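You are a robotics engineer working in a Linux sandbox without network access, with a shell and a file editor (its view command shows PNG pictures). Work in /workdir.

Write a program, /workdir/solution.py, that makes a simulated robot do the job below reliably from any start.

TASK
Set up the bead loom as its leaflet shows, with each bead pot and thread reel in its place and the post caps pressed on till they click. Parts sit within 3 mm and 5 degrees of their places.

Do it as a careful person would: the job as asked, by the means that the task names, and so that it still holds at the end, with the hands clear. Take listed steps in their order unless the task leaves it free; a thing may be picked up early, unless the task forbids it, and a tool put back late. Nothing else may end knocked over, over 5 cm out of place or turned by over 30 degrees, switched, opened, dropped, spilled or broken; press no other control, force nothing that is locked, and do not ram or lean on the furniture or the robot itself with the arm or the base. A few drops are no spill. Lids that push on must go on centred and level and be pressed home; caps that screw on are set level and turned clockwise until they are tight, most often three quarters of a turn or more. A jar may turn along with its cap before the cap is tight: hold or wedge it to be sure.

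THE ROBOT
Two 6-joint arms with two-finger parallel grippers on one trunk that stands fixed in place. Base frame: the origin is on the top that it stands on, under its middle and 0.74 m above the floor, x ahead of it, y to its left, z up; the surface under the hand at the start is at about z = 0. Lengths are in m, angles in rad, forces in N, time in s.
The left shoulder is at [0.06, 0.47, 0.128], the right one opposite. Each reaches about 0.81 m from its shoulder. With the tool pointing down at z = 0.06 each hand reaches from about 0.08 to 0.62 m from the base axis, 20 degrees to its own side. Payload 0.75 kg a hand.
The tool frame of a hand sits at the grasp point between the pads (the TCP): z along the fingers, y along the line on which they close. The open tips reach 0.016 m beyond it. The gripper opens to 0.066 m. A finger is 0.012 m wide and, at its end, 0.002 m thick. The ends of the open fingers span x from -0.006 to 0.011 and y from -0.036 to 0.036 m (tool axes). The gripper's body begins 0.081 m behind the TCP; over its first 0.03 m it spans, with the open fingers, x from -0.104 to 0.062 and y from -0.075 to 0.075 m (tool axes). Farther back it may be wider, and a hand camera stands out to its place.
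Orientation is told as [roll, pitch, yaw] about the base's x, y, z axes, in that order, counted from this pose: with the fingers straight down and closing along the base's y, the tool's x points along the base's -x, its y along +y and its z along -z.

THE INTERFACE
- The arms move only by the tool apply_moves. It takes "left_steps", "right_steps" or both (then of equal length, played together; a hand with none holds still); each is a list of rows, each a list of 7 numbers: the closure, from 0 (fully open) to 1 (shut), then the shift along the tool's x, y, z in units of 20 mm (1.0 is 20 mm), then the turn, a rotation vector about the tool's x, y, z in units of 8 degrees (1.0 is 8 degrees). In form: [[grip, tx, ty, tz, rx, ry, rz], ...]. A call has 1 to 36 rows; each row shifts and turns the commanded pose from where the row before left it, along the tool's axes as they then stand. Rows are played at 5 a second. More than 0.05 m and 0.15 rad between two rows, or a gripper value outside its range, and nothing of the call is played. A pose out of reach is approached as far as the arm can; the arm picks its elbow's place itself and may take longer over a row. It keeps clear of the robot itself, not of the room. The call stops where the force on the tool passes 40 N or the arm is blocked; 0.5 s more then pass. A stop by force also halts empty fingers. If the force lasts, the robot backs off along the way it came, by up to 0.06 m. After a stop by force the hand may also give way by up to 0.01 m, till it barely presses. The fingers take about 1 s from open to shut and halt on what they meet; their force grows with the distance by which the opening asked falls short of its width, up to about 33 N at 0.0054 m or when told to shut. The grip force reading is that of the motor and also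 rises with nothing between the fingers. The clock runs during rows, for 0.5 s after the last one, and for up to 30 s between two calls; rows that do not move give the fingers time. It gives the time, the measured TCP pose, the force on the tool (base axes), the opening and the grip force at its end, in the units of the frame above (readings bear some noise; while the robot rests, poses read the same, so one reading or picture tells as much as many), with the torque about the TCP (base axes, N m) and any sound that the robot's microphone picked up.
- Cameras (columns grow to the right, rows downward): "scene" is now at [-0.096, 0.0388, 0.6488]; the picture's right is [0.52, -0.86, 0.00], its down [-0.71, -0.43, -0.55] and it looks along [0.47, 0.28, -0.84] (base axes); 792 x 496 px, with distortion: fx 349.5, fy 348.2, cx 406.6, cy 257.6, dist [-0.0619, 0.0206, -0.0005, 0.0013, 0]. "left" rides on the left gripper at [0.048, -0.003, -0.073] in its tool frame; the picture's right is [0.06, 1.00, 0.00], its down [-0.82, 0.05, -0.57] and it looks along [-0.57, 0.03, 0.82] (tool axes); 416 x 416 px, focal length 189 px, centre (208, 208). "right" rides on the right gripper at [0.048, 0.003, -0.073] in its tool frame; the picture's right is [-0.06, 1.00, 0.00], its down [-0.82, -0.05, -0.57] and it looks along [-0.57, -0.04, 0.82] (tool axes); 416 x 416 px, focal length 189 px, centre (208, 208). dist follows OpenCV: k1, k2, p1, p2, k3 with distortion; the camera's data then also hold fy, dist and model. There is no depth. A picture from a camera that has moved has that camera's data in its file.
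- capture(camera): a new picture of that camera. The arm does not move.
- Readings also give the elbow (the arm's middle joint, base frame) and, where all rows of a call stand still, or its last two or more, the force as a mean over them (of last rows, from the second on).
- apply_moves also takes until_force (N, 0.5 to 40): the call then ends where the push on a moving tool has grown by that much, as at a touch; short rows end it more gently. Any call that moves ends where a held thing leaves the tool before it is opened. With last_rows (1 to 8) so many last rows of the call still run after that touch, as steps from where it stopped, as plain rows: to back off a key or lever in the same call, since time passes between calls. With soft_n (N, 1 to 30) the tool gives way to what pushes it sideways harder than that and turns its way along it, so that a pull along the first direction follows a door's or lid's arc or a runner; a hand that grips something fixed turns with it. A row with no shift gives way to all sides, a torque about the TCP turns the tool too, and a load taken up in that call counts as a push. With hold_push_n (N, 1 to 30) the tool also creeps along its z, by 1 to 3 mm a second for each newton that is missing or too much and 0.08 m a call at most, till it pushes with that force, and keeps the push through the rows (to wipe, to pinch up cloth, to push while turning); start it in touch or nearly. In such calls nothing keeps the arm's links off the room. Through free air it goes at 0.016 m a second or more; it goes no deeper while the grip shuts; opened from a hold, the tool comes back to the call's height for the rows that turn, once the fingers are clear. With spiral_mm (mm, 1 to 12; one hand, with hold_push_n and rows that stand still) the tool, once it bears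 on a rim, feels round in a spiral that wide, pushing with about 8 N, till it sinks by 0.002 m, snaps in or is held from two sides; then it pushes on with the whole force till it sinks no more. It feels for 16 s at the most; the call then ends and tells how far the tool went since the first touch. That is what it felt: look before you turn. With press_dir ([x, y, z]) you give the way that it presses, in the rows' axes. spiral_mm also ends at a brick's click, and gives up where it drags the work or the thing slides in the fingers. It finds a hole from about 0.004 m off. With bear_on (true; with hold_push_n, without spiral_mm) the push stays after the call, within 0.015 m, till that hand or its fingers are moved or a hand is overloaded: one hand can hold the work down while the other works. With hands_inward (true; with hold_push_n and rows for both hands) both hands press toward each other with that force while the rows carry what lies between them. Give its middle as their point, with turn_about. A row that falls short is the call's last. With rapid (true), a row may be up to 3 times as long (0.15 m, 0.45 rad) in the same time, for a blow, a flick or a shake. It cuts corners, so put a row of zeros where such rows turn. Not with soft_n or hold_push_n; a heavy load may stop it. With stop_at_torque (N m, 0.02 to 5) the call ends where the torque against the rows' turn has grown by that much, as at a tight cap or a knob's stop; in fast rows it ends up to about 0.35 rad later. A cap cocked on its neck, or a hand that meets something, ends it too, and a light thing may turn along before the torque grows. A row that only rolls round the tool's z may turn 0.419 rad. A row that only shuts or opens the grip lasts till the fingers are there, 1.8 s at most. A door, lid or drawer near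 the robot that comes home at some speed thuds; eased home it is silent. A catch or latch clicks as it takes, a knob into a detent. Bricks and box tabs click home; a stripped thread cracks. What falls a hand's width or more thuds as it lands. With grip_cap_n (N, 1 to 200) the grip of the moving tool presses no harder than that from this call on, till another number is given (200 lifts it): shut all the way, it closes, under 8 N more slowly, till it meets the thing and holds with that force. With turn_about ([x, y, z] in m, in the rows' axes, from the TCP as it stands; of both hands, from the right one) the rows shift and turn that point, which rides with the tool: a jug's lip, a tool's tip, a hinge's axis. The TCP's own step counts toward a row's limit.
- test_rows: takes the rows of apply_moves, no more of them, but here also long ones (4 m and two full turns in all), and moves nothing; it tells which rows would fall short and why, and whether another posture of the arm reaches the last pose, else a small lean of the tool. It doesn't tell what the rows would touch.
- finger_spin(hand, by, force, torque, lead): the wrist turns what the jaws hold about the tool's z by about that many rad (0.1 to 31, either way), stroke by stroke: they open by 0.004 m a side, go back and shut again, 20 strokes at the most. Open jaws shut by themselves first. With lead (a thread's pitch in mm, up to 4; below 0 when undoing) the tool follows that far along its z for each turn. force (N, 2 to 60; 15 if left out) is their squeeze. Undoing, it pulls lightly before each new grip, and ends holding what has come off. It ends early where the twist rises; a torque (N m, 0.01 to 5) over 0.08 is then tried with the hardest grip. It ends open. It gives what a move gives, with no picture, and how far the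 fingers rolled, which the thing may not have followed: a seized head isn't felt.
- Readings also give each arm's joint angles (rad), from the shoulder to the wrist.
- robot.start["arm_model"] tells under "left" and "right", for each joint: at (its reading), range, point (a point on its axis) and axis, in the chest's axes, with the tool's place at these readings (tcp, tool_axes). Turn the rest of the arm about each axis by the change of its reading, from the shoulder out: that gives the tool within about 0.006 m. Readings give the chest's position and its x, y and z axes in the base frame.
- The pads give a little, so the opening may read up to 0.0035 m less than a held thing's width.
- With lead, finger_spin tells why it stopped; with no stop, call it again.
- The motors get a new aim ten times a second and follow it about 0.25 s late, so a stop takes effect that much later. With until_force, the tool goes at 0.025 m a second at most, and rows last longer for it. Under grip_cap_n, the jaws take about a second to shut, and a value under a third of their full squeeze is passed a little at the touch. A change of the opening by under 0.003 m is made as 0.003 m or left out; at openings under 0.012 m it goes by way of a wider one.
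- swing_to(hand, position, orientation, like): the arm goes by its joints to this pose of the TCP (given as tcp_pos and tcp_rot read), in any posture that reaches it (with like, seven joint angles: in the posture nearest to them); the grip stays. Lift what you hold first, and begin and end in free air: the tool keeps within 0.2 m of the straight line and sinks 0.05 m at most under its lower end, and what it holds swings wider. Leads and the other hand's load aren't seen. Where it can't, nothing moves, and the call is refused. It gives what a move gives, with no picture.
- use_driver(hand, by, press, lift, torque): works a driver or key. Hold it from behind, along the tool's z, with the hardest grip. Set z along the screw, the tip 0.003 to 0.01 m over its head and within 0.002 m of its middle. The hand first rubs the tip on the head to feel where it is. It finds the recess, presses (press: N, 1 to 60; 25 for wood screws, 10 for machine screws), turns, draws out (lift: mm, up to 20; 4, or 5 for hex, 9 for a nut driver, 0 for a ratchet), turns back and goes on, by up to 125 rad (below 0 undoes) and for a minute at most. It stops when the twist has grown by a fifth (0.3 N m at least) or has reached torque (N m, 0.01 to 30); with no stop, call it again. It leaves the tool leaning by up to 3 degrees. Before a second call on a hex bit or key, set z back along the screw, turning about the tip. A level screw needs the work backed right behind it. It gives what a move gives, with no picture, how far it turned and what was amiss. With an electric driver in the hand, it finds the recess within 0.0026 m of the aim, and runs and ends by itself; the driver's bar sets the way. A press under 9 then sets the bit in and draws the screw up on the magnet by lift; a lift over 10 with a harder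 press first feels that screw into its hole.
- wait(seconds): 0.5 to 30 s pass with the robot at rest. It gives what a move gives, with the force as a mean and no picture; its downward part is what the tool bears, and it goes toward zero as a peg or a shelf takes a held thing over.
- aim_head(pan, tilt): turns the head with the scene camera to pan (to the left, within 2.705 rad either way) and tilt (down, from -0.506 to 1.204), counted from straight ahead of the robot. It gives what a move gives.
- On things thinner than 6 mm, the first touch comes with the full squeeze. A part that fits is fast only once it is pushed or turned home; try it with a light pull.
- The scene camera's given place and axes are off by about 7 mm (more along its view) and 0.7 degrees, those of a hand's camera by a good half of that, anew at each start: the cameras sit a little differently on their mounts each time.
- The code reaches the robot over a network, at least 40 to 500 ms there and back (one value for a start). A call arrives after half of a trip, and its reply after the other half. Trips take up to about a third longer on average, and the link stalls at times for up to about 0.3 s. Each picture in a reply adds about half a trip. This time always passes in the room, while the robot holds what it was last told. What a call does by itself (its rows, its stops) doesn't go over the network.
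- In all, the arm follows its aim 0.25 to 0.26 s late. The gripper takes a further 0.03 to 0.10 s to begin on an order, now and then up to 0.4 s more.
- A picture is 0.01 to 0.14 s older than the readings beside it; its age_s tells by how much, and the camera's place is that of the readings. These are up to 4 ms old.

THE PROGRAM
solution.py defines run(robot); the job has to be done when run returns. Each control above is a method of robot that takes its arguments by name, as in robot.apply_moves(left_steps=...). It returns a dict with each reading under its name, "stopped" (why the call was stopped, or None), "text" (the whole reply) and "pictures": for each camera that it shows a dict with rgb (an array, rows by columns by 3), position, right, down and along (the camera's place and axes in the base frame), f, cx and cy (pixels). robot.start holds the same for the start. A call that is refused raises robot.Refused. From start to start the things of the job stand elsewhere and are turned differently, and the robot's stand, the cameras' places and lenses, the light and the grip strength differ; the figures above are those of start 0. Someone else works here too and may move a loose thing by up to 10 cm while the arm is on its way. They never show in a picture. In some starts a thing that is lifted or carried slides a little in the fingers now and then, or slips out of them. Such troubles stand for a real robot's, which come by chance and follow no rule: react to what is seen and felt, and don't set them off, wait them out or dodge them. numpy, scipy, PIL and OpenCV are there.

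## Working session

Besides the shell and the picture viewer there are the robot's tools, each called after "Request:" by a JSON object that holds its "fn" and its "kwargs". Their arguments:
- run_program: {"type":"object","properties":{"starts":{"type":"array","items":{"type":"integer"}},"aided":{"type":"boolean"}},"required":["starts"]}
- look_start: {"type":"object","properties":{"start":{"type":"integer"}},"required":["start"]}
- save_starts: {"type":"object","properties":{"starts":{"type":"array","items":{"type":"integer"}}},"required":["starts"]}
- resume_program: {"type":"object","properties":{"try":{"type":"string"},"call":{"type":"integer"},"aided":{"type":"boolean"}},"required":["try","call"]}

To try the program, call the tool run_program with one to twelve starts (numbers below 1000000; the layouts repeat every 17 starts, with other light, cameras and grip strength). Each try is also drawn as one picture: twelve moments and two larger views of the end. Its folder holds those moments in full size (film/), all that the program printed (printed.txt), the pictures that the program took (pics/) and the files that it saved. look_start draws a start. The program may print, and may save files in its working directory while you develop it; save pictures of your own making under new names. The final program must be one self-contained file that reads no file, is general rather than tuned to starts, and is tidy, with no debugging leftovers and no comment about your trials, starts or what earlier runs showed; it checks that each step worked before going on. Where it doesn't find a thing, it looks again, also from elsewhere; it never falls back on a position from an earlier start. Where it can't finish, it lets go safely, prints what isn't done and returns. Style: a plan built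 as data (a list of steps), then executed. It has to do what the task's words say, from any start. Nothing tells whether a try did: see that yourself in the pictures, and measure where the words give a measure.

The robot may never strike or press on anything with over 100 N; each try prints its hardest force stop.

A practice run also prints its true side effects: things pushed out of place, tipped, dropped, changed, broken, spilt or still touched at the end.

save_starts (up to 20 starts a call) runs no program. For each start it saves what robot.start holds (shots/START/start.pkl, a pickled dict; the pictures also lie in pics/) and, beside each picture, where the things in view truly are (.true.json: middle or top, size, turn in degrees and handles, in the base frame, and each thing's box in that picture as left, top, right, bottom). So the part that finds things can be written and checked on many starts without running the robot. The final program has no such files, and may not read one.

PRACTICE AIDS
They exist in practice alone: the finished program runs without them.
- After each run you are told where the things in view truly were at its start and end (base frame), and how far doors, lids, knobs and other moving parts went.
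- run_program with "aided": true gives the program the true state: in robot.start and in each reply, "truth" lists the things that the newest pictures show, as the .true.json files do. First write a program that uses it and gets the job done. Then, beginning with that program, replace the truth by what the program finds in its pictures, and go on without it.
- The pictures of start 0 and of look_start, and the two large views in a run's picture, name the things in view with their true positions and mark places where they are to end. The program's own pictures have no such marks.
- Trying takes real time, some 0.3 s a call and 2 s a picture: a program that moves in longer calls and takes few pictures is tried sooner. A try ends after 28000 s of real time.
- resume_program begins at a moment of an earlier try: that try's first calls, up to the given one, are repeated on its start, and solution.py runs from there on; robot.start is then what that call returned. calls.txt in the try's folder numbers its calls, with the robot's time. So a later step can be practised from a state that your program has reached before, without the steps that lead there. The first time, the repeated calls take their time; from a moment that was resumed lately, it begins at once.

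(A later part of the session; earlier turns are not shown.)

```bash
cd /workdir && cat src/h_moves.py
```

```text
# ---------------------------------------------------------------- choosing moves

RELAY_COST, TURN_COST = 2.5, 14.0


@dataclass
class Move:
    """A part taken up and put down with one grip."""
    part: Body
    pick: Hold
    put: Hold
    stop: np.ndarray = None     # the pose on the table in which it ends, if not in the part's place
    onward: float = 0.0         # the cost of what is then left to do

    @property
    def cost(self):
        return self.pick.cost + self.put.cost + self.onward


@dataclass
class Drag:
    """The loom slid along the table by a hold on one corner."""
    pick: Hold
    pull: np.ndarray

    def loom_after(self, loom, share):
        """The loom's x, y and yaw after a share of the pull; it trails behind the corner."""
        step, gyration = share * self.pull[:2] / 4, 0.012
        for count in range(4):
            lever = self.pick.part[:2, 3] + count * step - loom[:2]
            shift = (gyration * step + lever * (lever @ step)) / (gyration + lever @ lever)
            loom = loom + np.r_[shift, (lever[0] * shift[1] - lever[1] * shift[0]) / gyration]
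        return loom

    def tool_after(self, loom, share):
        return nudged(self.pick.tool, np.r_[share * self.pull, 0, 0, (self.loom_after(loom, share) - loom)[2]])


def cheapest(options):
    return min(options, key=lambda option: option.cost)


class Planner:
    """Chooses the hand and the grip, and what has to be done first where no grip will do."""

    def __init__(self, bench):
        self.bench, self.failed = bench, []

    def hold(self, arm, grip, poses, obstacles, rolls=ROLLS[:1]):
        return best_hold(arm, grip, poses, obstacles, rolls, [hold.tool for hold in self.failed if hold.arm is arm])

    def holds(self, kind, pose, obstacles, picking=False):
        """The best hold for each arm and grip."""
        poses = like_poses(kind, pose)
        return (self.hold(arm, grip, poses, obstacles, grip.rolls if picking else ROLLS[:1])
                for grip in Grip.all_for(kind, pose) for arm in self.bench.arms)

    def can_pick(self, part, *without, ahead=()):
        obstacles = self.bench.obstacles(part, *without, ahead=ahead)
        return any(hold.cost < TOUCH_COST for hold in self.holds(part.kind, part.pose, obstacles, True))

    def can_put(self, step, *without):
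        obstacles = self.bench.obstacles(*without, ahead=self.bench.plan[:self.bench.plan.index(step)])
        return any(hold.cost < TOUCH_COST for hold in self.holds(step.kind, self.bench.goal(step), obstacles))

    def free_spots(self, part):
        """Spots on the table where the part could stand, the roomiest first."""
        obstacles = self.bench.obstacles(part)
        spots = np.mgrid[0.14:0.46:0.025, -0.2:0.5:0.025].reshape(2, -1).T
        room = np.array([obstacles.gaps(np.array([[x, y, 0.005], [x, y, 0.03]])).min() for x, y in spots])
        return [spots[number] for number in np.argsort(-room) if room[number] > part.kind.half[:2].min() + 0.016]

    def onward(self, pose, kind, puts, obstacles):
        """The cost of taking a part on from a pose on the table: to one of the puts, or by a quarter turn towards upright."""
        poses, turns = like_poses(kind, pose), kind.turns_from(pose[2, :3])
        if not turns:
            return min((put.cost + self.hold(put.arm, put.grip, poses, obstacles).cost for put in puts), default=np.inf)
        better = [rest for rest in kind.rests if kind.turns_from(rest[2]) < turns]
        grips = [grip for grip in Grip.all_for(kind, pose) if any(map(grip.suits, better))]
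        return min(self.hold(arm, grip, [pose], obstacles).cost for grip in grips for arm in self.bench.arms)

    def relay(self, best, part, picks, puts, worst=np.inf):
        """A move cheaper than `best`, if there is one, that stands the part where another grip or the other hand takes it on."""
        bench, kind = self.bench, part.kind
        picks, puts = (sorted((hold for hold in holds if hold.arm), key=lambda hold: hold.cost) for holds in (picks, puts))
        now, later, spots = bench.obstacles(part), bench.obstacles(part, ahead=bench.plan), self.free_spots(part)
        for rest in sorted(kind.rests, key=lambda rest: kind.turns_from(rest[2])):
            turns, suited = kind.turns_from(rest[2]), [pick for pick in picks if pick.grip.suits(rest)]
            choices = list(itertools.product(spots, np.arange(12 if abs(rest[2, 2]) < 0.5 else 1 if kind.round else 6) * np.pi / 6)) if suited else []
            for count, ((x, y), yaw) in enumerate(choices):
                pose, toll = kind.standing(x, y, yaw, rest), RELAY_COST + TURN_COST * turns
                if best.cost < toll + suited[0].cost + (puts[0].cost if puts else worst) + 1 + 4 * (1 + turns) * count / len(choices):
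                    break
                onward = toll + min(self.onward(pose, kind, puts[:5], later), worst)
                if onward + suited[0].cost < best.cost and bench.is_free(Body(kind, pose), part, 0.016):
                    for pick in itertools.takewhile(lambda pick: onward + pick.cost < best.cost, suited):
                        best = cheapest([best, Move(part, pick, self.hold(pick.arm, pick.grip, like_poses(kind, pose), now), pose, onward)])
        return best

    def bring(self, part, step, direct=True):
        """The move that brings a loose part to the step's place, or to where it is easier to take from."""
        obstacles = self.bench.obstacles(part)
        picks = list(self.holds(part.kind, part.pose, obstacles, True))
        puts = list(self.holds(part.kind, self.bench.goal(step), obstacles))
        best = cheapest(Move(part, pick, put if direct and not part.askew else Hold(np.inf)) for pick, put in zip(picks, puts))
        return best, picks, puts

    def step_for(self, kind):
        return next(step for step in self.bench.plan if step.kind is kind and step not in self.bench.done)

    def set_aside(self, part):
        move, picks, puts = self.bring(part, self.step_for(part.kind), direct=False)
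        return self.relay(move, part, picks, puts)

    def first_move(self, step, parts):
        """What an empty hand should do for the step: mostly, to bring one of the parts."""
        bench, goal = self.bench, self.bench.goal(step)
        options = sorted((self.bring(part, step) for part in [part for part in parts if part.askew] or parts), key=lambda option: option[0].cost)
        best = options[0][0]
        for move, picks, puts in options:
            best = self.relay(best, move.part, picks, puts)
        others = [part for part in bench.loose if part is not best.part]
        near_goal, near_part = ([part for part in others if length(part.at - spot) < 0.18] for spot in (goal[:3, 3], best.part.at))
        if not self.can_put(step, best.part):
            in_the_way = [part for part in near_goal if self.can_put(step, best.part, part)]
            drag = not in_the_way and self.drag(step)
            if drag:
                return drag
        elif best.pick.cost > TOUCH_COST:
            in_the_way = [part for part in near_part if self.can_pick(best.part, part)]
        else:
            in_the_way = [part for part in near_goal if not self.can_pick(part, *others, best.part, ahead=[step])]
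        moves = (self.set_aside(part) for part in in_the_way)
        return next((move for move in moves if max(move.pick.cost, move.put.cost) < TOUCH_COST), best)

    def next_move(self, step, arm):
        """Where the part in the hand should be put down."""
        bench, load, obstacles = self.bench, self.bench.load, self.bench.obstacles()
        direct = load.kind is step.kind and step not in bench.done and not load.askew
        goal = bench.goal(step if direct else self.step_for(load.kind))
        put = self.hold(arm, load, like_poses(load.kind, goal), obstacles) if direct else Hold(np.inf)
        move = Move(load.body(arm.pose), Hold(0, arm, load), put)
        return self.relay(move, move.part, [move.pick], self.holds(load.kind, goal, obstacles), worst=4 * TOUCH_COST)

    def poke(self, step):
        """The hold that presses most nearly straight on a placed part."""
        poses, obstacles = turns_of(self.bench.goal(step), np.pi / 10), self.bench.obstacles()
        return cheapest(self.hold(arm, Poke(step.kind, lean), poses, obstacles) for arm in self.bench.arms for lean in LEANS)

    def drag(self, step):
        """The least drag that lets the hands get at all places that are left, if there is one."""
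        bench, obstacles = self.bench, self.bench.obstacles()
        loom, drags = bench.calibration["loom"], []
        start = loom.copy()
        for post in (post for post in bench.plan if post.part == "post"):
            kind = post.kind if post in bench.done else PEG
            hold = cheapest(self.holds(kind, shifted(bench.goal(post), (kind.half - post.kind.half)[2] * UP), obstacles))
            drags += [Drag(hold, reach * about_z(angle)[:, 0]) for reach in np.arange(0.02, 0.15, 0.015)
                      for angle in np.arange(12) * np.pi / 6 if hold.cost < TOUCH_COST]

        def effort(drag):
            change = drag.loom_after(start, 1) - start
            return max(length(change[:2]) / 0.05, abs(change[2]) / 0.52) + drag.pick.cost / 30

        def will_do(drag):
            loom[:] = drag.loom_after(start, 0.85)
            return (drag.pick.arm.margin(drag.tool_after(start, 1)) > 0 and bench.has_room_for_loom()
                    and all(self.can_put(other, *bench.loose) for other in [step, *bench.plan] if other not in bench.done))
        best = next(filter(will_do, sorted(drags, key=effort)), None)
        loom[:] = start
        return best


def path_through(arm, stations):
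    """Tool poses a row apart that lead by the joints from station to station, never lower than the straight way."""
    chain, poses = arm.chain, []
    for start, end in zip(stations, stations[1:]):
        first, last = chain.angles(start), chain.angles(end)
        count = int(np.ceil(max(length(end[:3, 3] - start[:3, 3]) / 0.035, length(last - first) / 0.125, 1)))
        for share in np.arange(1, count + 1) / count:
            pose = chain.pose(first + share * (last - first))
            pose = shifted(pose, max(start[2, 3] + share * (end[2, 3] - start[2, 3]) - pose[2, 3], 0) * UP)
            outward = about_z(chain.angles(pose)[0])[:, 0]
            pushed = (shifted(pose, out * outward) for out in np.arange(0, 0.15, 0.004))
            poses.append(next((pose for pose in pushed if chain.leftmost(chain.angles(pose)) < arm.wall), pose))
    return poses


def clear_path(arm, goal, obstacles, load=None):
    """A path to the goal that keeps the hand and its load clear of things."""
    chain, start = arm.chain, arm.target
    points = hand_points(round(arm.width / MM))[0]
    if load:
        points = np.vstack([points, *(carry(load.pose, solid.corners) for solid in load.kind.solids)])

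    def clearance(poses):
        return min(obstacles.gaps(carry(pose, points)).min() for pose in poses)

    def drawn_in(pose, share):
        angles = chain.angles(pose)
        return chain.pose(angles + share * (np.r_[angles[0], -0.2, 1.7, 0, 1.6, angles[5]] - angles))
    enough, best = min(0.025, 0.9 * clearance([start, goal])), (-np.inf, None)
    for share in (0, 0.3, 0.6, 1):
        path = path_through(arm, [start, drawn_in(start, share), drawn_in(goal, share), goal] if share else [start, goal])
        best = max(best, (clearance(path), path), key=lambda option: option[0])
        if best[0] >= enough:
            break
    return best[1]


def viewpoints(arm, spots, heights, obstacles, most):
    """Tool poses from which the hand's camera looks at one of the spots, in postures that differ as much as may be."""
    poses, taken = [], []
    for spot, height, yaw, lean in itertools.product(spots, heights, np.arange(-3, 3.1, 0.5), (-0.6, -0.3, 0, 0.3)):
        rotation = about_z(yaw) @ about_y(lean) @ TOOL_DOWN
        sight = rotation @ unit(np.array([-0.35, 0, 1]))
        pose = frame(rotation, spot + sight * (height - spot[2]) / sight[2])
        if arm.margin(pose) > 0.12 and abs(arm.chain.angles(pose)[5]) < 1.8 and obstacles.crowding(pose, WIDEST) == 0:
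            poses.append(pose)
    angles = np.reshape([arm.chain.angles(pose) for pose in poses], (-1, 6)) * [2, 2, 2, 1, 1, 0.5]
    while len(taken) < min(most, len(poses)):
        apart = np.linalg.norm(angles[:, None] - (angles[taken] if taken else angles.mean(0)), axis=2).min(1)
        taken.append(apart.argmax() if taken else apart.argmin())
    return [poses[number] for number in taken]
```

```bash
cd /workdir && cat src/i_job.py
```

```text
# ---------------------------------------------------------------- the job

CORNERS = [(a * 145, b * 46) for a in BOTH for b in BOTH]
PLAN = [
    Step("red pot", (-56, -26, 14), 6),
    Step("white pot", (0, -26, 14), 6),
    Step("blue pot", (56, -26, 14), 6),
    Step("black reel", (-35, 36, 19), 26.7),
    Step("yellow reel", (35, 36, 19), 26.7),
    *[Step("comb", (side * 102, 0, 30), 11.7) for side in BOTH],
    *[Step("post", (x, y, 32), 12.2) for x, y in CORNERS],
    *[Step("roller", (side * 145, 0, 40.7), 26.7) for side in BOTH],
    *[Step("cap", (x, y, 64), 8, clicks=True) for x, y in CORNERS],
]
MOST_ACTIONS, MOST_SETBACKS = 30, 6       # for one step
LOOKS_A_HUNT = 8


class Fitting:
    """Brings a held part into its place. Heights count from where it is home."""
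    TILT = np.radians(20)

    def __init__(self, bench, hold, step):
        self.bench, self.arm, self.load, self.step = bench, hold.arm, bench.load, step
        self.like, self.depth = inverse(bench.goal(step)) @ hold.part, step.depth * MM

    def tool(self, height, way=UP, out=0.0, tilt=0.0):
        """The tool's pose with the part shifted by `out` along the way, and tilted about its foot to hang lower on that side."""
        foot = upright(0, 0, -self.step.kind.half[2])
        aside = frame(None, out * way + height * UP) @ foot @ frame(turn(tilt * np.cross(UP, way))) @ inverse(foot)
        return self.bench.goal(self.step) @ aside @ self.like @ self.load.tool()

    @property
    def height(self):
        return self.load.body(self.arm.pose).at[2] - self.bench.goal(self.step)[2, 3]

    def error(self): return mm(difference(self.load.body(self.arm.pose).pose, self.bench.goal(self.step) @ self.like)) + " " + truth_near(self.bench.goal(self.step))  #D

    def lower(self, look):
        """Lowers the part straight in, and feels for the way where it stalls."""
        arm, tool, depth = self.arm, self.tool, self.depth
        arm.follow((tool(depth + 0.035), 0.015))
        arm.creep(tool(depth + 0.019), tool(depth + 0.009))
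        look()
        arm.creep(tool(depth + 0.005), tool(depth + 0.0015))
        log("at entry", self.error())  #D
        self.bench.calibration.loosen("loom", [0.0007, 0.0007, 0.004])
        for height in (depth - 0.006, -0.002):
            arm.follow((nudged(tool(height), arm.bias), 0.0025), may_stop=True)
            log("entered", self.error(), arm.force)  #D
            if self.height > max(height, 0) + 0.003 or not arm.aim_known:
                arm.press(8, -UP, spiral_mm=3)
                log("spiral", self.error(), arm.force, [v for k, v in arm.reply.items() if "went" in k])  #D
                self.bench.calibration.loosen("loom", [0.002, 0.002, 0.01])
                if 0.002 < self.height < depth - 0.003:
                    arm.touch(-(self.height + 0.008) * UP, 6)
                break

    def corners(self):
        """The ways to the corners that the part can be hooked on by; those in line with the arm, which it follows best, first."""
        arm, obstacles, costs = self.arm, self.bench.obstacles(), {}
        for corner in itertools.product(BOTH, BOTH, [0]):
            way = unit(np.array(corner))
            tools = [self.tool(self.depth + height, way, out, self.TILT) for height, out in ((0.037, 0.02), (0.007, 0.02), (0.002, 0))]
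            if min(map(arm.margin, tools)) > 0:
                across = about_z(arm.chain.angles(tools[2])[0])[:, 1] @ self.bench.goal(self.step)[:3, :3] @ way
                costs[corner] = 2 * abs(across) + max(obstacles.crowding(tool, self.load.width) for tool in tools)
        return [unit(np.array(corner)) for corner in sorted(costs, key=costs.get) if costs[corner] < TOUCH_COST]

    def hook_on(self, way, look):
        """For a lid with sharp edges: tilts it, draws its low corner up against the post, and rolls it level round that corner."""
        arm, tilt, draw = self.arm, self.TILT, -0.005

        def ramp(out, above=0.0):
            return self.tool(self.depth + 0.002 + 0.25 * max(out, 0) + above, way, out, tilt)
        arm.follow((ramp(0.02, 0.03), 0.015), (ramp(0.02, 0.02), 0.005))
        arm.creep(ramp(0.02, 0.008))
        look()
        arm.creep(*map(ramp, (0.02, 0.014, 0.009, 0.005)))
        log("at corner", way.round(1), self.error())  #D
        self.bench.calibration.loosen("loom", [0.001, 0.001, 0.006])
        legs = [(ramp(draw), 0.002)]
        legs += [(self.tool(self.depth + 0.002 - 0.007 * share, way, draw, tilt * (1 - share)), 0.01) for share in np.arange(1, 9) / 8]
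        legs += [(self.tool(0, way, draw / 2), 0.002), (self.tool(-0.002), 0.002)]
        arm.follow(*((nudged(pose, arm.bias), pace) for pose, pace in legs), may_stop=True)
        log("hooked", self.error(), arm.force)  #D
        if 0.002 < self.height < self.depth - 0.001:
            arm.press(8, -UP)
            log("pushed", self.error(), arm.force)  #D


class Job:
    def __init__(self, robot, plan):
        self.plan, self.bench = plan, Bench(robot, plan)
        self.planner, self.troubles = Planner(self.bench), (Setback, robot.Refused, np.linalg.LinAlgError)
        self.active, self.clicked, self.amiss, self.ready, self.setbacks = None, [], None, False, {}
        self.random = np.random.default_rng(0)

    # ------------------------------------------------------------ getting about

    def travel(self, arm, goal):
        if self.active not in (None, arm):
            self.park(self.active)
        self.active = arm
        arm.anchor()
        arm.follow(*((pose, 0.045) for pose in clear_path(arm, goal, self.bench.obstacles(), self.bench.load)))

    def park(self, arm):
        berth = frame(TOOL_DOWN, (0.27, arm.chain.shoulder[1], 0.27))
        if arm.chain.angles(arm.reading)[2] < 0.3:      # rows can't bend an elbow that is stretched out
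            arm.swing(berth)
        self.travel(arm, berth)
        self.active = arm if self.bench.load else None

    def withdraw(self):
        """Takes the working hand up and out of the way from wherever it has got to."""
        bench, arm = self.bench, self.active
        if arm:
            if bench.load:
                arm.grip(0)
                if arm.width < bench.load.width / 2:
                    bench.upset[bench.load.kind], bench.load = arm.pose[:3, 3], None
            if not bench.load and arm.closure == 1:
                arm.grip(arm.width + 0.012)
            pose = arm.pose
            arm.follow((shifted(pose, lift_of(bench.load.body(pose))) if bench.load else backed(pose), 0.015), may_stop=True)
            self.park(arm)

    # ------------------------------------------------------------ looking

    def survey(self):
        self.withdraw()
        self.bench.survey()

    def look_at_loom(self, arm):
        """Brings the loom's pose and the load's up to date. Gives the view, if the loom is in it."""
        bench, (view, tool) = self.bench, arm.look()
        seen = bench.learn_loom(view, lambda: tool() @ arm.mount, [bench.load.body(tool())] if bench.load else [])
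        if bench.load:
            bench.fit_load(view, tool())
        log_view("loom", view, ([bench.load.body(tool())] if bench.load else []) + bench.assembly(), [], "seen %s %s" % (seen, bench.last_support))  #D
        return view if seen else None

    def check_loom(self, arm):
        if not self.look_at_loom(arm):
            raise Setback("the loom is not where it was")

    def views_of(self, spot, heights, most):
        """Pairs of an arm and a pose that looks at the spot, those of the nearer arm first."""
        arms = sorted(self.bench.arms, key=lambda arm: length(arm.chain.shoulder - spot) - 0.15 * (arm is self.active))
        return [(arm, pose) for arm in arms for pose in viewpoints(arm, [spot], heights, self.bench.obstacles(), most)][:most]

    def calibrate(self, arm):
        spots = carry(self.bench.calibration.loom_pose(), [(x, 0, 0) for x in (-0.11, 0, 0.11)])
        poses, good = viewpoints(arm, spots, (0.15, 0.2), self.bench.obstacles(), 5), 0
        for pose in poses:
            if good < 3:
                self.travel(arm, pose)
                good += self.look_at_loom(arm) is not None
        if poses and not good:
            raise Setback(f"the {arm.side} hand does not see the loom")

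    def lookouts(self):
        """Pairs of an arm and a pose, each of which shows the most of where a lost part may still be."""
        bench, obstacles, options = self.bench, self.bench.obstacles(), []
        spots = np.mgrid[0.05:0.5:0.1, -0.3:0.55:0.1, 0:1].reshape(3, -1).T + self.random.uniform(0, 0.1, 3) * [1, 1, 0]
        for arm in bench.arms:
            view = arm.look()[0]
            for pose in (pose for spot in spots for pose in viewpoints(arm, [spot], [0.18], obstacles, 2)):
                view.pose = pose @ arm.mount
                options.append((arm, pose, bench.in_sight(view) * (np.linalg.norm(CELLS - view.pose[:3, 3], axis=1) < 0.36)))
        chances = bench.chances * (0.05 + sum(np.exp(-np.linalg.norm((CELLS - place)[:, :2], axis=1) / 0.07) for place in bench.upset.values()))
        while options:
            arm, pose, shown = max(options, key=lambda option: chances @ option[2] * (1 + 0.3 * (option[0] is self.active)))
            chances[shown] *= 0.2
            yield arm, pose

    def examine(self, lead):
        """Looks from close by at what may be a fallen part, and notes how it lies."""
        bench = self.bench
        for arm, pose in self.views_of(lead.at, [0.13, 0.15], 1):
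            self.travel(arm, pose)
            part = bench.fallen(bench.finder_for(arm), lead.kind, lead.at)
            if part:
                bench.loose.append(part)
                bench.clutter = [block for block in bench.clutter if length((block.pose[:3, 3] - part.at)[:2]) > length(part.kind.half) + 0.02]
                return
        bench.doubted.append(lead)

    def hunt(self):
        """Looks through the hands' cameras for the parts that the head has not found."""
        bench = self.bench
        for arm, pose in itertools.islice(self.lookouts(), LOOKS_A_HUNT) if bench.missing() else ():
            arm.set_opening(WIDEST)
            self.travel(arm, pose)
            finder = bench.finder_for(arm)
            bench.gather(finder)
            log_survey(bench, finder.view, bench.missing())  #D
            for lead in filter(None, [bench.fallen(finder, kind) for kind in bench.upset if kind in bench.missing()]):
                self.examine(lead)
            if not bench.missing():
                break
        bench.upset = {kind: bench.upset.get(kind, bench.calibration.loom_pose()[:3, 3]) for kind in bench.missing() if self.ready}

    def prepare(self):
        """Finds everything, and learns where the hands truly are from how they see the loom."""
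        for arm in self.bench.arms:
            self.park(arm)
        self.survey()
        for arm in self.bench.arms:
            self.calibrate(arm)
        self.survey()
        self.hunt()
        self.ready = True

    def unconfirmed(self, steps):
        """Those of the steps whose parts are not seen in their places from any of several viewpoints."""
        bench, seen = self.bench, False
        for arm, pose in self.views_of(np.mean([bench.goal(step)[:3, 3] for step in steps], 0), [0.16], 3):
            self.travel(arm, pose)
            view = self.look_at_loom(arm)
            if view:
                steps, seen = [step for step in steps if not bench.shows_in_place(view, step)], True
            if not steps:
                break
        if not seen:
            raise Setback("the loom is not where it was")
        return steps

    def looks_right(self, step):
        view = self.look_at_loom(self.active)
        return bool(view) and self.bench.shows_in_place(view, step) or not self.unconfirmed([step])

    # ------------------------------------------------------------ taking hold and letting go

    def hover(self, hold, obstacles):
        """Comes down to just above what is to be held, with the fingers as wide as there is room for."""
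        arm, level = hold.arm, hold.tool[2, 3] + hold.grip.depth + 0.02
        if arm.target[2, 3] > level + 0.015:
            arm.set_opening(obstacles.widest_opening(hold.tool, hold.grip.span(hold.roll)))
            arm.follow((backed(hold.tool, level + 0.025), 0.025))
            arm.follow((backed(hold.tool, level), 0.008))

    def close_on(self, hold, obstacles):
        """Lowers the fingers round the thing and shuts them. Gives the grip that they have got."""
        arm, grip, tool = hold.arm, hold.grip, hold.tool
        self.hover(hold, obstacles)
        heights = [grip.depth + 0.007, *(height for height in (0.016, 0.006, 0) if height < grip.depth)]
        arm.creep(*(backed(tool, tool[2, 3] + height) for height in heights))
        slip = carry(inverse(arm.pose), hold.part[:3, 3]) - carry(inverse(tool), hold.part[:3, 3])
        arm.grip(0)
        log("gripped width %.1f off %s" % (arm.width / MM, mm(difference(arm.pose, tool))))  #D
        twins = [other for other in Grip.all_for(grip.kind, hold.part) if other.lean == grip.lean and (other.place == grip.place).all()]
        grip = min([grip, *twins], key=lambda grip: abs(grip.width - 0.0005 - arm.width))
        if not -0.0038 < arm.width - grip.width < 0.003:
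            raise Setback(f"the fingers have not closed on the {grip.kind.name} as they should")
        return Load(**vars(grip), pose=shifted(inverse(grip.tool()), slip * [1, 0, 1]))

    def check_load(self, arm):
        if arm.width < self.bench.load.width / 2:
            raise Setback(f"the {self.bench.load.kind.name} has slipped out of the fingers")

    def let_go(self, arm):
        arm.grip(self.bench.obstacles().widest_opening(arm.pose, arm.width))
        self.bench.load, pose = None, arm.pose
        arm.follow((backed(pose, pose[2, 3] + 0.05), 0.015), (backed(pose), 0.03), may_stop=True)

    # ------------------------------------------------------------ actions

    def pick(self, part, hold):
        """Takes the part up, unless it turns out to lie so differently that the move has to be planned anew."""
        bench, arm = self.bench, hold.arm
        arm.set_opening(WIDEST)
        self.travel(arm, backed(hold.tool))
        for shift in () if part.guessed else (0.014, 0.005):
            bench.spot(arm, part, shift)
            planned, obstacles = hold, bench.obstacles(part)
            poses = [pose for pose in like_poses(part.kind, part.pose) if length(difference(pose, planned.part)[3:]) < 0.35]
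            hold = best_hold(arm, planned.grip, poses, obstacles, [planned.roll])
            if hold.cost > planned.cost + 3 or length(hold.part[:3, 3] - planned.part[:3, 3]) > 0.025:
                return arm.follow((backed(arm.target), 0.03))
            self.hover(hold, obstacles)
        bench.load = self.close_on(hold, bench.obstacles(part))
        bench.load.askew = part.askew
        bench.loose.remove(part)
        arm.follow((shifted(hold.tool, lift_of(part)), 0.02))
        self.check_load(arm)

    def stand_on_table(self, move):
        bench, hold, arm, load = self.bench, move.put, move.put.arm, self.bench.load
        self.travel(arm, shifted(hold.tool, lift_of(Body(load.kind, hold.part))))
        self.check_load(arm)
        view, tool = arm.look()
        bench.fit_load(view, tool())
        log_view("held", view, [load.body(tool())], [], "")  #D
        if arm.margin(hold.tool) < -0.02:
            return
        arm.follow((shifted(hold.tool, 0.035 * UP), 0.015))
        arm.creep(shifted(hold.tool, 0.02 * UP), shifted(hold.tool, 0.01 * UP))
        arm.follow((nudged(shifted(hold.tool, 0.001 * UP), arm.bias), 0.003))
        arm.touch(-0.008 * UP, 5)
        log("stood", mm(difference(arm.pose, hold.tool)))  #D
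        bench.loose.append(Body(load.kind, shifted(move.stop, (load.body(arm.pose).at - move.stop[:3, 3]) * [1, 1, 0])))
        self.let_go(arm)

    def listen(self, arm, step):
        """Counts a click that the arm has set off since it last listened as the step's."""
        if step.clicks and any("snap" in sound or "click" in sound for sound in arm.sounds):
            self.clicked.append(step)
        arm.sounds.clear()
        return step in self.clicked

    def insert(self, hold, step):
        bench, arm, fitting = self.bench, hold.arm, Fitting(self.bench, hold, step)

        def look():
            self.check_load(arm)
            self.check_loom(arm)
        self.travel(arm, fitting.tool(lift_of(Body(step.kind, hold.part))[2]))
        for attempt in range(4):
            look()
            if arm.margin(fitting.tool(0)) < -0.02:
                return
            arm.anchor()
            arm.sounds.clear()
            ways = fitting.corners() if step.clicks else []
            if ways:
                fitting.hook_on(ways[attempt % len(ways)], look)
            else:
                fitting.lower(look)
            if self.listen(arm, step) or fitting.height < 0.004:
                break
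            arm.follow((shifted(arm.pose, (fitting.depth + 0.04 - fitting.height) * UP), 0.01))
        else:
            raise Setback(f"the {step.part} does not go in")
        self.let_go(arm)
        bench.done.append(step)
        log("let go", truth_near(bench.goal(step)))  #D
        if not self.listen(arm, step) and not step.clicks and not self.looks_right(step):
            bench.reopen(step)

    def press_home(self, step, hold):
        """Presses on the part's top with the shut fingertips till it clicks."""
        bench, arm = self.bench, hold.arm
        like = inverse(bench.goal(step)) @ hold.tool

        def tool(height):
            return shifted(bench.goal(step) @ like, height * UP)
        arm.set_opening(WIDEST)
        self.travel(arm, tool(0.055))
        self.check_loom(arm)
        arm.set_opening(0)
        arm.follow((tool(0.04), 0.008))
        arm.creep(tool(0.024), tool(0.014))
        arm.sounds.clear()
        for newtons in (16, 23, 30):
            arm.press(newtons, -UP, rows=8)
            log("pressed", newtons, mm(difference(arm.pose, tool(0))), arm.force, arm.sounds, truth_near(bench.goal(step)))  #D
            if self.listen(arm, step):
                break
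        stands_proud = arm.pose[2, 3] > tool(0.0035)[2, 3]
        arm.follow((shifted(arm.pose, 0.02 * UP), 0.01))
        arm.set_opening(WIDEST)
        arm.follow((tool(0.06), 0.015))
        if not self.listen(arm, step):
            if stands_proud or not self.looks_right(step):
                bench.reopen(step)
            raise Setback(f"the {step.part} has not clicked")

    def drag_loom(self, drag):
        bench, hold, arm = self.bench, drag.pick, drag.pick.arm
        loom, corner = bench.calibration["loom"].copy(), inverse(bench.calibration.loom_pose()) @ hold.part
        arm.set_opening(WIDEST)
        self.travel(arm, backed(hold.tool))
        self.check_loom(arm)
        hold.part = bench.calibration.loom_pose() @ corner
        self.close_on(hold, bench.obstacles())
        arm.follow(*((drag.tool_after(loom, share), 0.004) for share in np.linspace(0.2, 1, 5)))
        bench.calibration["loom"][:] = drag.loom_after(loom, 1)
        bench.calibration.loosen("loom", [0.006, 0.006, 0.05])
        log("dragged", mm(difference(arm.pose, drag.tool_after(loom, 1))), arm.force)  #D
        self.let_go(arm)
        self.survey()

    # ------------------------------------------------------------ steps

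    def is_done(self, step):
        return step in (self.clicked if step.clicks else self.bench.done)

    def choose(self, step):
        """The next action that the step needs, with the hold that it uses."""
        bench = self.bench
        if bench.load:
            move = self.planner.next_move(step, self.active)
            log_move(step, move, bench.load)  #D
            return move.put, lambda: self.stand_on_table(move) if move.onward else self.insert(move.put, step)
        if step in bench.done:
            hold = self.planner.poke(step)
            return hold, lambda: self.press_home(step, hold)
        if step.kind in bench.upset or not any(part.kind is step.kind for part in bench.loose):
            self.hunt()
        parts = [part for part in bench.loose if part.kind is step.kind]
        if not parts:
            raise Setback(f"no {step.part} is in sight")
        move = self.planner.first_move(step, parts)
        log_move(step, move)  #D
        if isinstance(move, Drag):
            return move.pick, lambda: self.drag_loom(move)
        return move.pick if move.put.arm else move.put, lambda: self.pick(move.part, move.pick)

    def advance(self, step):
        checkpoint(self, step)  #D
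        hold, action = self.choose(step)
        if not np.isfinite(hold.cost):
            raise Setback(f"no way was found to bring the {step.part} to its place")
        try:
            action()
        except Setback:
            self.planner.failed.append(hold)
            raise

    def persist(self, name, action, is_done):
        """Repeats the action till its aim is reached, with a fresh look round after each setback."""
        setbacks, stale = 0, False
        for _ in range(MOST_ACTIONS):
            if is_done() or setbacks == MOST_SETBACKS:
                break
            try:
                if stale:
                    self.survey()
                stale = False
                action()
            except self.troubles as setback:
                self.setbacks[name] = setback
                log("SETBACK", setback)  #D
                setbacks, stale = setbacks + 1, True
        return is_done()

    def can_begin(self, step):
        """The parts at one end of the loom rest on each other, so each waits for the earlier ones there."""
        return all(self.is_done(other) for other in self.plan[:self.plan.index(step)] if other.place[0] == step.place[0])

    def inspect(self):
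        """Looks the whole loom over; what is off its place and bears nothing else becomes a step to do again."""
        bench = self.bench
        bare = [step for step in bench.done if not any(cap.place[:2] == step.place[:2] and cap is not step for cap in self.clicked)]
        groups = [[step for step in bare if round(step.place[0] / 150) == third] for third in (-1, 0, 1)]
        self.amiss = [step for group in groups if group for step in self.unconfirmed(group)]
        for step in self.amiss:
            bears = any(other.place[0] == step.place[0] and other.place[2] > step.place[2] for other in bench.done)
            if not bears and step not in self.clicked:
                bench.reopen(step)

    def empty_hands(self):
        self.withdraw()
        if self.bench.load:
            self.bench.load.askew = True
            self.advance(self.planner.step_for(self.bench.load.kind))
            self.withdraw()

    def execute(self):
        """Works through the plan, and a second time through whatever is then still open. Gives what isn't done."""
        for arm in self.bench.arms:
            arm.learn_mount(arm.robot.start["pictures"][arm.side])
        if not self.persist("looking round", self.prepare, lambda: self.ready):
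            return self.plan
        return self.work()

    def work(self):
        for _ in range(2):
            for step in self.plan:
                if self.can_begin(step) and not self.persist(step, lambda: self.advance(step), lambda: self.is_done(step)):
                    self.persist("letting go", self.empty_hands, lambda: not self.active)
            self.amiss = None
            self.persist("checking", self.inspect, lambda: self.amiss is not None)
            if all(map(self.is_done, self.plan)):
                break
        return [step for step in self.plan if not self.is_done(step) or step in (self.amiss or ())]


def run(robot):
    robot = Logged(robot)  #D
    job = Job(robot, PLAN)
    watch(job)  #D
    undone = job.execute()
    job.persist("letting go", job.empty_hands, lambda: not job.active)
    for step in undone:
        print(f"Not done: {step} ({job.setbacks.get(step, 'it is not in its place')})")
    if not undone:
        print("The loom is set up.")
    log_end()  #D
```

```bash
cd /workdir && cat src/g_bench.py; cat src/b_shapes.py
```

```text
# ---------------------------------------------------------------- the table as a whole

HEAD_VIEWS = [(0.25, 1.1), (-0.3, 1.15), (0.7, 1.1)]       # pan and tilt
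LEAST_SUPPORT = 0.43        # the share of the loom's outline that a view has to bear out
CELLS = np.mgrid[0:0.6:0.02, -0.4:0.62:0.02, 0.025:0.03].reshape(3, -1).T       # places where a lost part may be


@dataclass(eq=False)
class Step:
    """Puts a part in its place: its middle, in mm from the middle of the board's top. It goes in by `depth` mm."""
    part: str
    place: tuple
    depth: float
    clicks: bool = False

    @property
    def kind(self):
        return KINDS[self.part]

    def __str__(self):
        return f"{self.part} at {self.place[0]}, {self.place[1]} mm"


def overlap(body, other, gap=0.0):
    """Whether two things' footprints come closer than the gap."""
    outlines = [cv2.convexHull(np.float32(np.vstack([carry(thing.pose, solid.corners) for solid in thing.solids])[:, :2] / MM))[:, 0]
                for thing in (body, other)]
    if length(body.at[:2] - other.at[:2]) > length(body.kind.half) + length(other.kind.half) + gap:
        return False
    sides = np.vstack([np.roll(outline, 1, 0) - outline for outline in outlines])
    mine, theirs = (outline @ unit(sides[:, ::-1] * [1, -1]).T for outline in outlines)
    return np.maximum(mine.min(0) - theirs.max(0), theirs.min(0) - mine.max(0)).max() * MM < gap


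class Bench:
    """What is known of the loom, the parts on it, the loose parts and the other things on the table."""

    def __init__(self, robot, plan):
        self.robot, self.plan, self.calibration = robot, plan, Calibration()
        self.arms = [Arm(robot, side, self.calibration) for side in SIDES]
        self.done, self.loose, self.leaflets, self.clutter, self.doubted = [], [], [], [], []
        self.head, self.loom_found, self.load = None, False, None
        self.upset, self.chances = {}, np.ones(len(CELLS))      # where parts may have fallen, by kind; how well each cell may hide one

    def goal(self, step):
        return self.calibration.loom_pose() @ frame(None, (step.place + BOARD_TOP * UP) * MM)

    def assembly(self, ahead=()):
        """The loom with the parts that are on it, and those of the steps `ahead`."""
        steps = dict.fromkeys([*self.done, *ahead])
        return [Body(LOOM, self.calibration.loom_pose())] + [Body(step.kind, self.goal(step)) for step in steps]

    def things(self, *without, ahead=()):
        loom = self.assembly(ahead) if self.loom_found else []
        return loom + self.leaflets + [part for part in self.loose if part not in without]

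    def obstacles(self, *without, ahead=()):
        blocks = [block for thing in self.things(*without, ahead=ahead) for block in Block.around(thing)]
        return Obstacles(fixed_blocks(self.arms) + self.clutter + blocks)

    def is_free(self, body, without=None, gap=-0.004):
        return not any(overlap(body, thing, gap) for thing in self.things(without))

    def can_lie(self, body):
        """Whether the body would rest on the table or on something, without reaching into anything."""
        obstacles = Obstacles([block for thing in self.things() for block in Block.around(thing)])
        borne = body.at[2] - body.rise < 0.01 or obstacles.gaps(body.filling(1)).min() < 0.007
        return borne and obstacles.gaps(body.filling(0.6)).min() > -0.002

    def has_room_for_loom(self):
        """Whether the loom, where it is taken to be, is clear of everything but the loose parts."""
        loom = self.assembly()[0]
        board = carry(loom.pose, np.mgrid[-1:1:21j, -1:1:9j, 0:1].reshape(3, -1).T * LOOM.half)
        blocks = fixed_blocks(self.arms) + self.clutter + [block for leaflet in self.leaflets for block in Block.around(leaflet)]
        return Obstacles(blocks).gaps(board).min() > -0.005

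    def learn_loom(self, view, camera, others=()):
        """Fits the loom and the parts on it to a view; `camera` tells the view's pose under the calibration."""
        calibration, before = self.calibration, self.calibration.belief
        fits = [(LEAST_SUPPORT, before)]
        for slack in (0, 0.003, 0.008):
            calibration.belief = before
            calibration.loosen("loom", [slack, slack, 5 * slack])
            support = calibration.learn(view, self.assembly(), [*self.loose, *others], lambda: (camera(), calibration.loom_pose()))
            fits.append((support - 8 * slack, calibration.belief))
            if support > 0.66:
                break
        self.last_support = [round(fit[0], 2) for fit in fits[1:]]  #D
        support, calibration.belief = max(fits, key=lambda fit: fit[0])
        view.pose = camera()
        return support > LEAST_SUPPORT

    # ------------------------------------------------------------ from the head

    def head_view(self, aim):
        if aim != self.head:
            self.robot.aim_head(pan=aim[0], tilt=aim[1])
            self.head = aim
        view = View(self.robot.capture(camera="scene")["pictures"]["scene"])

        def camera():
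            return view.told_pose @ nudged(np.eye(4), self.calibration["scene"])
        view.pose = camera()
        mask_robot(view, self.arms)
        self.loom_found = self.loom_found and self.learn_loom(view, camera)
        if not self.loom_found:
            loom = Finder(view).find_loom()
            if loom.support > 0.4:
                self.calibration.fade("loom", 0)
                self.calibration["loom"][:] = *loom.at[:2], yaw_of(loom.pose)
                self.loom_found = self.learn_loom(view, camera)
        return view

    def trust_in(self, sighting):
        doubts = sum(doubt.kind is sighting.kind and length(doubt.at - sighting.at) < 0.015 for doubt in self.doubted)
        return sighting.merit * 0.8 ** doubts

    def missing(self):
        """The kinds of the parts whose places are not known, one entry for each part."""
        wanted = [step.kind for step in self.plan if step not in self.done]
        for part in self.loose + [self.load] * bool(self.load):
            wanted.remove(part.kind)
        return wanted

    def admit(self, part):
        if part.kind in self.missing() and (part.askew or self.is_free(part)):
            self.loose.append(part)

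    def gather(self, finder, earlier=()):
        """Takes the likeliest sightings of the missing parts for these parts, but for any that may have fallen where they lie."""
        wanted = self.missing()
        sightings = [sighting for kind in dict.fromkeys(wanted) for sighting in finder.find(kind, 2 * wanted.count(kind) + 3)]
        for sighting in sorted(sightings, key=self.trust_in, reverse=True):
            stood = any(part.kind is sighting.kind and not part.askew and length(part.at - sighting.at) < 0.02 for part in earlier)
            if self.trust_in(sighting) > 0.4 and (stood or sighting.kind not in self.upset):
                self.admit(sighting)

    def in_sight(self, view):
        """Which of the cells a view shows."""
        offsets = CELLS - view.pose[:3, 3]
        shown = view.shows(view.project(CELLS), 20) & (offsets @ view.pose[:3, 2] > 0.05)
        shown[shown] = cast_rays(view, unit(offsets[shown]), self.things())[0] > np.linalg.norm(offsets[shown], axis=1) - 0.01
        return shown

    def survey(self):
        """Finds the loom, the leaflets and the loose parts afresh, turning the head while any are missing."""
        earlier, first = self.loose, None
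        self.loose, self.chances = [part for part in earlier if part.askew], np.ones(len(CELLS))
        for aim in HEAD_VIEWS:
            view = self.head_view(aim)
            if self.loom_found:
                finder = Finder(view, self.assembly() + [part for part in self.loose if part.askew])
                first = first or finder
                if not self.done and finder is first:
                    self.arms[0].wall = self.arms[1].wall = find_wall(finder) or self.arms[0].wall
                    log("wall %.3f" % self.arms[0].wall)  #D
                for leaflet in [] if self.leaflets else finder.find_leaflets():
                    self.leaflets += [leaflet] * self.is_free(leaflet)
                self.gather(finder, earlier)
                bare = finder.likeness("table", view.project(CELLS[:, None] - np.outer([0.005, 0.012, 0.02], UP))).min(1) > 0.5
                self.chances[bare & self.in_sight(view)] *= 0.3
                log_survey(self, view, self.missing())  #D
                if not self.missing():
                    break
        for part in earlier:
            if part not in self.doubted + self.loose:
                self.admit(part)
        if not self.loom_found:
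            raise Setback("the loom is not in sight")
        self.clutter = unknown_blocks(first, self.things(), self.arms[0].wall)

    # ------------------------------------------------------------ from a hand

    def finder_for(self, arm, *without):
        """Looks from the hand, and brings the loom's pose up to date if enough of it is in the view."""
        (view, tool), loom = arm.look(), self.assembly()[0]
        if Outline(view, [loom], self.things()[1:]).strength.sum() > 120 and not self.learn_loom(view, lambda: tool() @ arm.mount):
            log_view("loom", view, self.assembly(), self.loose, "not seen while spotting")  #D
            if length(loom.at - view.pose[:3, 3]) < 0.36:
                raise Setback("the loom is not where it was")
        return Finder(view, [thing for thing in self.things(*without) if thing.kind is not LEAFLET])

    def spot(self, arm, part, shift):
        """Looks from the hand for a loose part that should be within about `shift` of where it was last seen."""
        kind, finder, stands = part.kind, self.finder_for(arm, part), abs(part.pose[2, 2]) > 0.9
        swing = 0 if kind.round and stands else min(1.5 * shift / length(kind.half), 0.8)
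        guesses = [spun(part.pose, angle) for angle in ((0, np.pi / 2) if stands and kind.shape in ("post", "cap") else (0,))]
        found = [finder.settle(finder.confirm(kind, pose, shift, swing)) for pose in guesses]
        if max(sighting.merit for sighting in found) < 0.5 and not part.askew:
            found += [finder.settle(other) for other in finder.find(kind, 4, near=part.at, within=0.13) if self.is_free(other, part)]
        best = max(found, key=lambda sighting: (sighting.passable, overlap(sighting, part), sighting.merit))
        log_view("spot", finder.view, [best], finder.known, "merit %.2f support %.2f moved %s" % (best.merit, best.support, mm(difference(best.pose, part.pose))))  #D
        if not best.passable:
            self.doubted.append(part)
            if part.askew:
                self.loose.remove(part)
                self.upset[kind] = part.at
            raise Setback(f"the {kind.name} is not where it was")
        part.pose = best.pose

    def fallen(self, finder, kind, near=None):
        """The likeliest sighting, any way up, of a part that may have fallen; None where there is none."""
        found = [sighting for sighting in finder.find_fallen(kind, near, 0.05) if self.trust_in(sighting) > 0.36 and self.can_lie(sighting)]
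        best = max(found, key=lambda sighting: sighting.evidence, default=None)
        if best: log_view("fallen", finder.view, [best], finder.known, "merit %.2f support %.2f evidence %.0f tilt %.0f at %s" % (best.merit, best.support, best.evidence, np.degrees(lean_of(best.pose)), mm(best.at)))  #D
        return best if best and best.evidence > 5 else None

    def fit_load(self, view, tool):
        """Finds how the load sits in the fingers, which it may have slid in."""
        load, camera, pivot, others = self.load, view.pose, frame(None, GRIP_POINT), self.things()

        def fit_from(start, spread):
            def in_hand(values):
                return pivot @ nudged(np.eye(4), start + values) @ inverse(pivot) @ load.pose
            fit = locate(view, [load.body(tool)], others, lambda values: (camera, [tool @ in_hand(values)]), spread, 0.15)
            slide = length((start + fit.values) * [100, 0, 100, 0, 8, 0])
            return fit.support[0] - 0.06 * np.sqrt(slide), in_hand(fit.values)
        fits = [fit_from(np.zeros(6), [0.001, 0.0004, 0.0012, 0.006, 0.012, 0.006])]
        twists = np.arange(-3, 4) * 0.12 if load.askew else [0]
        for drop, twist in itertools.product((-0.004, 0.001, 0.006), twists) if fits[0][0] < 0.8 else ():
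            fits.append(fit_from(np.array([0, 0, drop, 0, twist, 0]), [0.002, 0.0004, 0.002, 0.01, 0.04, 0.01]))
        score, best = max(fits, key=lambda fit: fit[0])
        log("held first %.2f best %.2f change %s" % (fits[0][0], score, mm(difference(best, load.pose))))  #D
        if score > 0.3:
            load.pose = best

    def shows_in_place(self, view, step):
        """Whether a view shows the step's part in its place, rather than off it or not fully in."""
        camera, goal, others = view.pose, self.goal(step), self.things()
        part = others.pop(1 + self.done.index(step))

        def fit_from(start):
            fit = locate(view, [part], others, lambda values: (camera, [nudged(goal, start + values)]), [0.002] * 3 + [0.04] * 3, 0.15)
            return fit.support[0] * (fit.seen[0] > 30) - 8 * start[2], start + fit.values
        support, off = max((fit_from(np.r_[0, 0, height, 0, 0, 0]) for height in (0, 0.005, 0.01)), key=lambda fit: fit[0])
        log_view("check", view, [Body(step.kind, nudged(goal, off))], others, "%s support %.2f off %s" % (step, support, mm(off)))  #D
        return support > 0.5 and length(off[:3]) < 0.0025 and length(off[3:]) < np.radians(4)

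    def reopen(self, step):
        """Counts the step's part as loose again, lying somehow on its place."""
        self.done.remove(step)
        self.loose.append(Body(step.kind, shifted(self.goal(step), 0.004 * UP), guessed=True))


# ---------------------------------------------------------------- the kit

# Each paint's brightness, redness and yellowness against the table's (log units), and how far the last two vary.
PAINTS = {
    "table": (0.0, 0.0, 0.0, 0.04, 0.05), "pine": (0.35, -0.07, -0.01, 0.03, 0.04), "pin": (0.0, -0.09, -0.02, 0.05, 0.06),
    "cherry": (-0.54, 0.31, 0.10, 0.08, 0.08), "mahogany": (-0.42, 0.27, 0.17, 0.07, 0.08),
    "walnut": (-0.66, 0.04, -0.09, 0.07, 0.08), "barrel": (-0.2, 0.24, 0.12, 0.06, 0.07),
    "steel": (0.1, -0.14, -0.19, 0.06, 0.06), "spring": (-0.2, -0.1, -0.18, 0.08, 0.07),
    "lid": (0.38, -0.14, -0.2, 0.07, 0.07), "white": (0.33, -0.13, -0.18, 0.06, 0.07), "paper": (0.35, -0.14, -0.17, 0.06, 0.07),
    "red": (-0.3, 0.55, -0.24, 0.25, 0.11), "blue": (-0.3, -0.42, -0.7, 0.18, 0.25), "yellow": (-0.2, 0.05, 0.8, 0.08, 0.25),
    "black": (-1.1, -0.13, -0.22, 0.06, 0.07), "finger": (-1.15, -0.12, -0.18, 0.06, 0.07),
}
GLARE = {"red": [(0.2, 0.2, -0.18, 0.1, 0.08)], "blue": [(0.15, -0.26, -0.42, 0.08, 0.08)],
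         "white": [(0.45, -0.05, -0.08, 0.04, 0.04)], "lid": [(0.45, -0.05, -0.08, 0.05, 0.05)]}
BOTH = (-1, 1)
ALONG_Y = frame(turn([-np.pi / 2, 0, 0]))
BOARD_TOP = 9.5
WIDEST_PART = 62        # mm that the fingers can take
RESTS = [turn(np.pi / 2 * np.array(way)) for way in ((0, 0, 0), (0, -1, 0), (1, 0, 0), (0, 2, 0))]      # z, x, y and -z up


@dataclass(eq=False)
class Kind:
    """A kind of thing. Its origin is its middle, its z is up when it stands as in the leaflet; sizes are in mm."""
    name: str
    size: tuple
    solids: list
    round: bool = False
    period: float = np.pi       # the turn about z after which it looks the same

    @property
    def shape(self):
        return self.name.split()[-1]

    @property
    def half(self):
        return np.array(self.size) * MM / 2

    @property
    def rests(self):
        """The rolls from upright in which it can lie on a level surface and look different."""
        return [RESTS[number] for number in {"roller": [0], "reel": [0, 1], "pot": [0, 1, 3]}.get(self.shape, range(4))]

    def turns_from(self, up):
        """The quarter turns in the hand that it takes to stand it upright from where its axis `up` points upward."""
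        if up[2] > 0.5 or self.shape == "roller":
            return 0
        return 1 if up[2] > -0.5 and np.abs(np.cross(up, UP)) @ self.size < WIDEST_PART else 2

    def standing(self, x, y, yaw=0.0, rest=np.eye(3), level=0.0):
        """Its pose on a level surface, rolled by `rest` from upright."""
        return frame(turn([0, 0, yaw]) @ rest, (x, y, level + np.abs(rest[2]) @ self.half))


def post():
    slot, socket = Prism(oblong(9.2, 21.5), 5.3, 32), Prism(oblong(12, 12), -32, -19)
    return Kind("post", (25.6, 21.5, 64), [Prism(oblong(25.6, 21.5), -32, 32, "cherry", hollows=[slot, socket])])


def comb():
    solids = [Prism(oblong(21.5, 96), -30, 22, "mahogany"), Prism(disc(6.4, 0, -27, 10), -40.5, 40.5, "spring", ALONG_Y)]
    for side in BOTH:
        end = oblong(9.4, 5.6, 0, side * 43.3)
        solids += [Prism(end, 22, 29.5, "mahogany"), Prism(end, 29.5, 30, "steel")]
    return Kind("comb", (21.5, 96, 60), solids)


def roller():
    solids = [Prism(disc(20, sides=20), -33.2, 33.2, "barrel", ALONG_Y)]
    for side in BOTH:
        solids.append(Prism(disc(6.8, sides=12), *sorted((side * 33.2, side * 60.2)), "steel", ALONG_Y))
        solids.append(Prism(disc(23.6, sides=12), *sorted((side * 60.2, side * 75)), "walnut", ALONG_Y))
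    return Kind("roller", (23, 150, 23), solids)


def pot(paint):
    solids = [Prism(disc(34.5), -14, 7, paint), Prism(disc(36), 7, 14, "lid"), Prism(disc(29), 14, 14.1, paint),
              Prism(disc(33), -14.1, -14, "lid")]
    return Kind(paint + " pot", (36, 36, 28), solids, True)


def reel(paint):
    core = Prism(disc(18.4, sides=20), -19, 19, "lid", hollows=[Prism(disc(6.9, sides=12), -19, 19)])
    return Kind(paint + " reel", (29, 29, 38), [Prism(disc(29), -15, 15, paint), core], True)


def cap():
    socket = Prism(oblong(26.4, 22.4), -7.9, 0)
    return Kind("cap", (33.5, 29.5, 16), [Prism(oblong(33.5, 29.5), -7.9, 7.9, "walnut", hollows=[socket])])


def loom():
    """The loom's base: x runs along the board, and the rings are on its -y side."""
    top = BOARD_TOP
    solids = [Prism(oblong(333.7, 134), -top, top, "pine")]
    for a, b in itertools.product(BOTH, BOTH):
        solids.append(Prism(oblong(11, 11, a * 145, b * 46), top, top + 12.2, "cherry"))
        solids.append(Prism(disc(7.3, a * 102, b * 30, 14), top, top + 11.7, "cherry"))
    solids += [Prism(disc(5.3, a * 35, 36, 12), top, top + 26.7, "pin") for a in BOTH]
    for x in (-56, 0, 56):
        solids.append(Prism(disc(44.7, x, -26), top, top + 6, "walnut", hollows=[Prism(disc(37.7, x, -26), top, top + 6)]))
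    return Kind("loom", (334, 134, 2 * top), solids, period=2 * np.pi)


def leaflet():
    """A leaflet on its stand, leaning back along x."""
    wedge = Prism(oblong(174, 440), -126, 126, "paper", top_outline=oblong(2, 440, 86))
    return Kind("leaflet", (174, 440, 252), [wedge], period=2 * np.pi)


def fingers(opening):
    """The two fingers' front halves in the tool frame."""
    def section(side, x0, x1, y0, y1):
        return oblong(x1 - x0, y1 - y0, (x0 + x1) / 2, side * (y0 + y1 + opening / MM) / 2)
    return [Prism(section(side, -22.4, 19, 5.7, 27.3), -41, 15.7, "finger", top_outline=section(side, -2.05, 7.75, 0.1, 1.8))
            for side in BOTH]


KINDS = {kind.name: kind for kind in (post(), comb(), roller(), cap(), pot("red"), pot("white"), pot("blue"),
                                      reel("black"), reel("yellow"))}
LOOM, LEAFLET, PEG = loom(), leaflet(), Kind("peg", (11, 11, 12.2), [])
```

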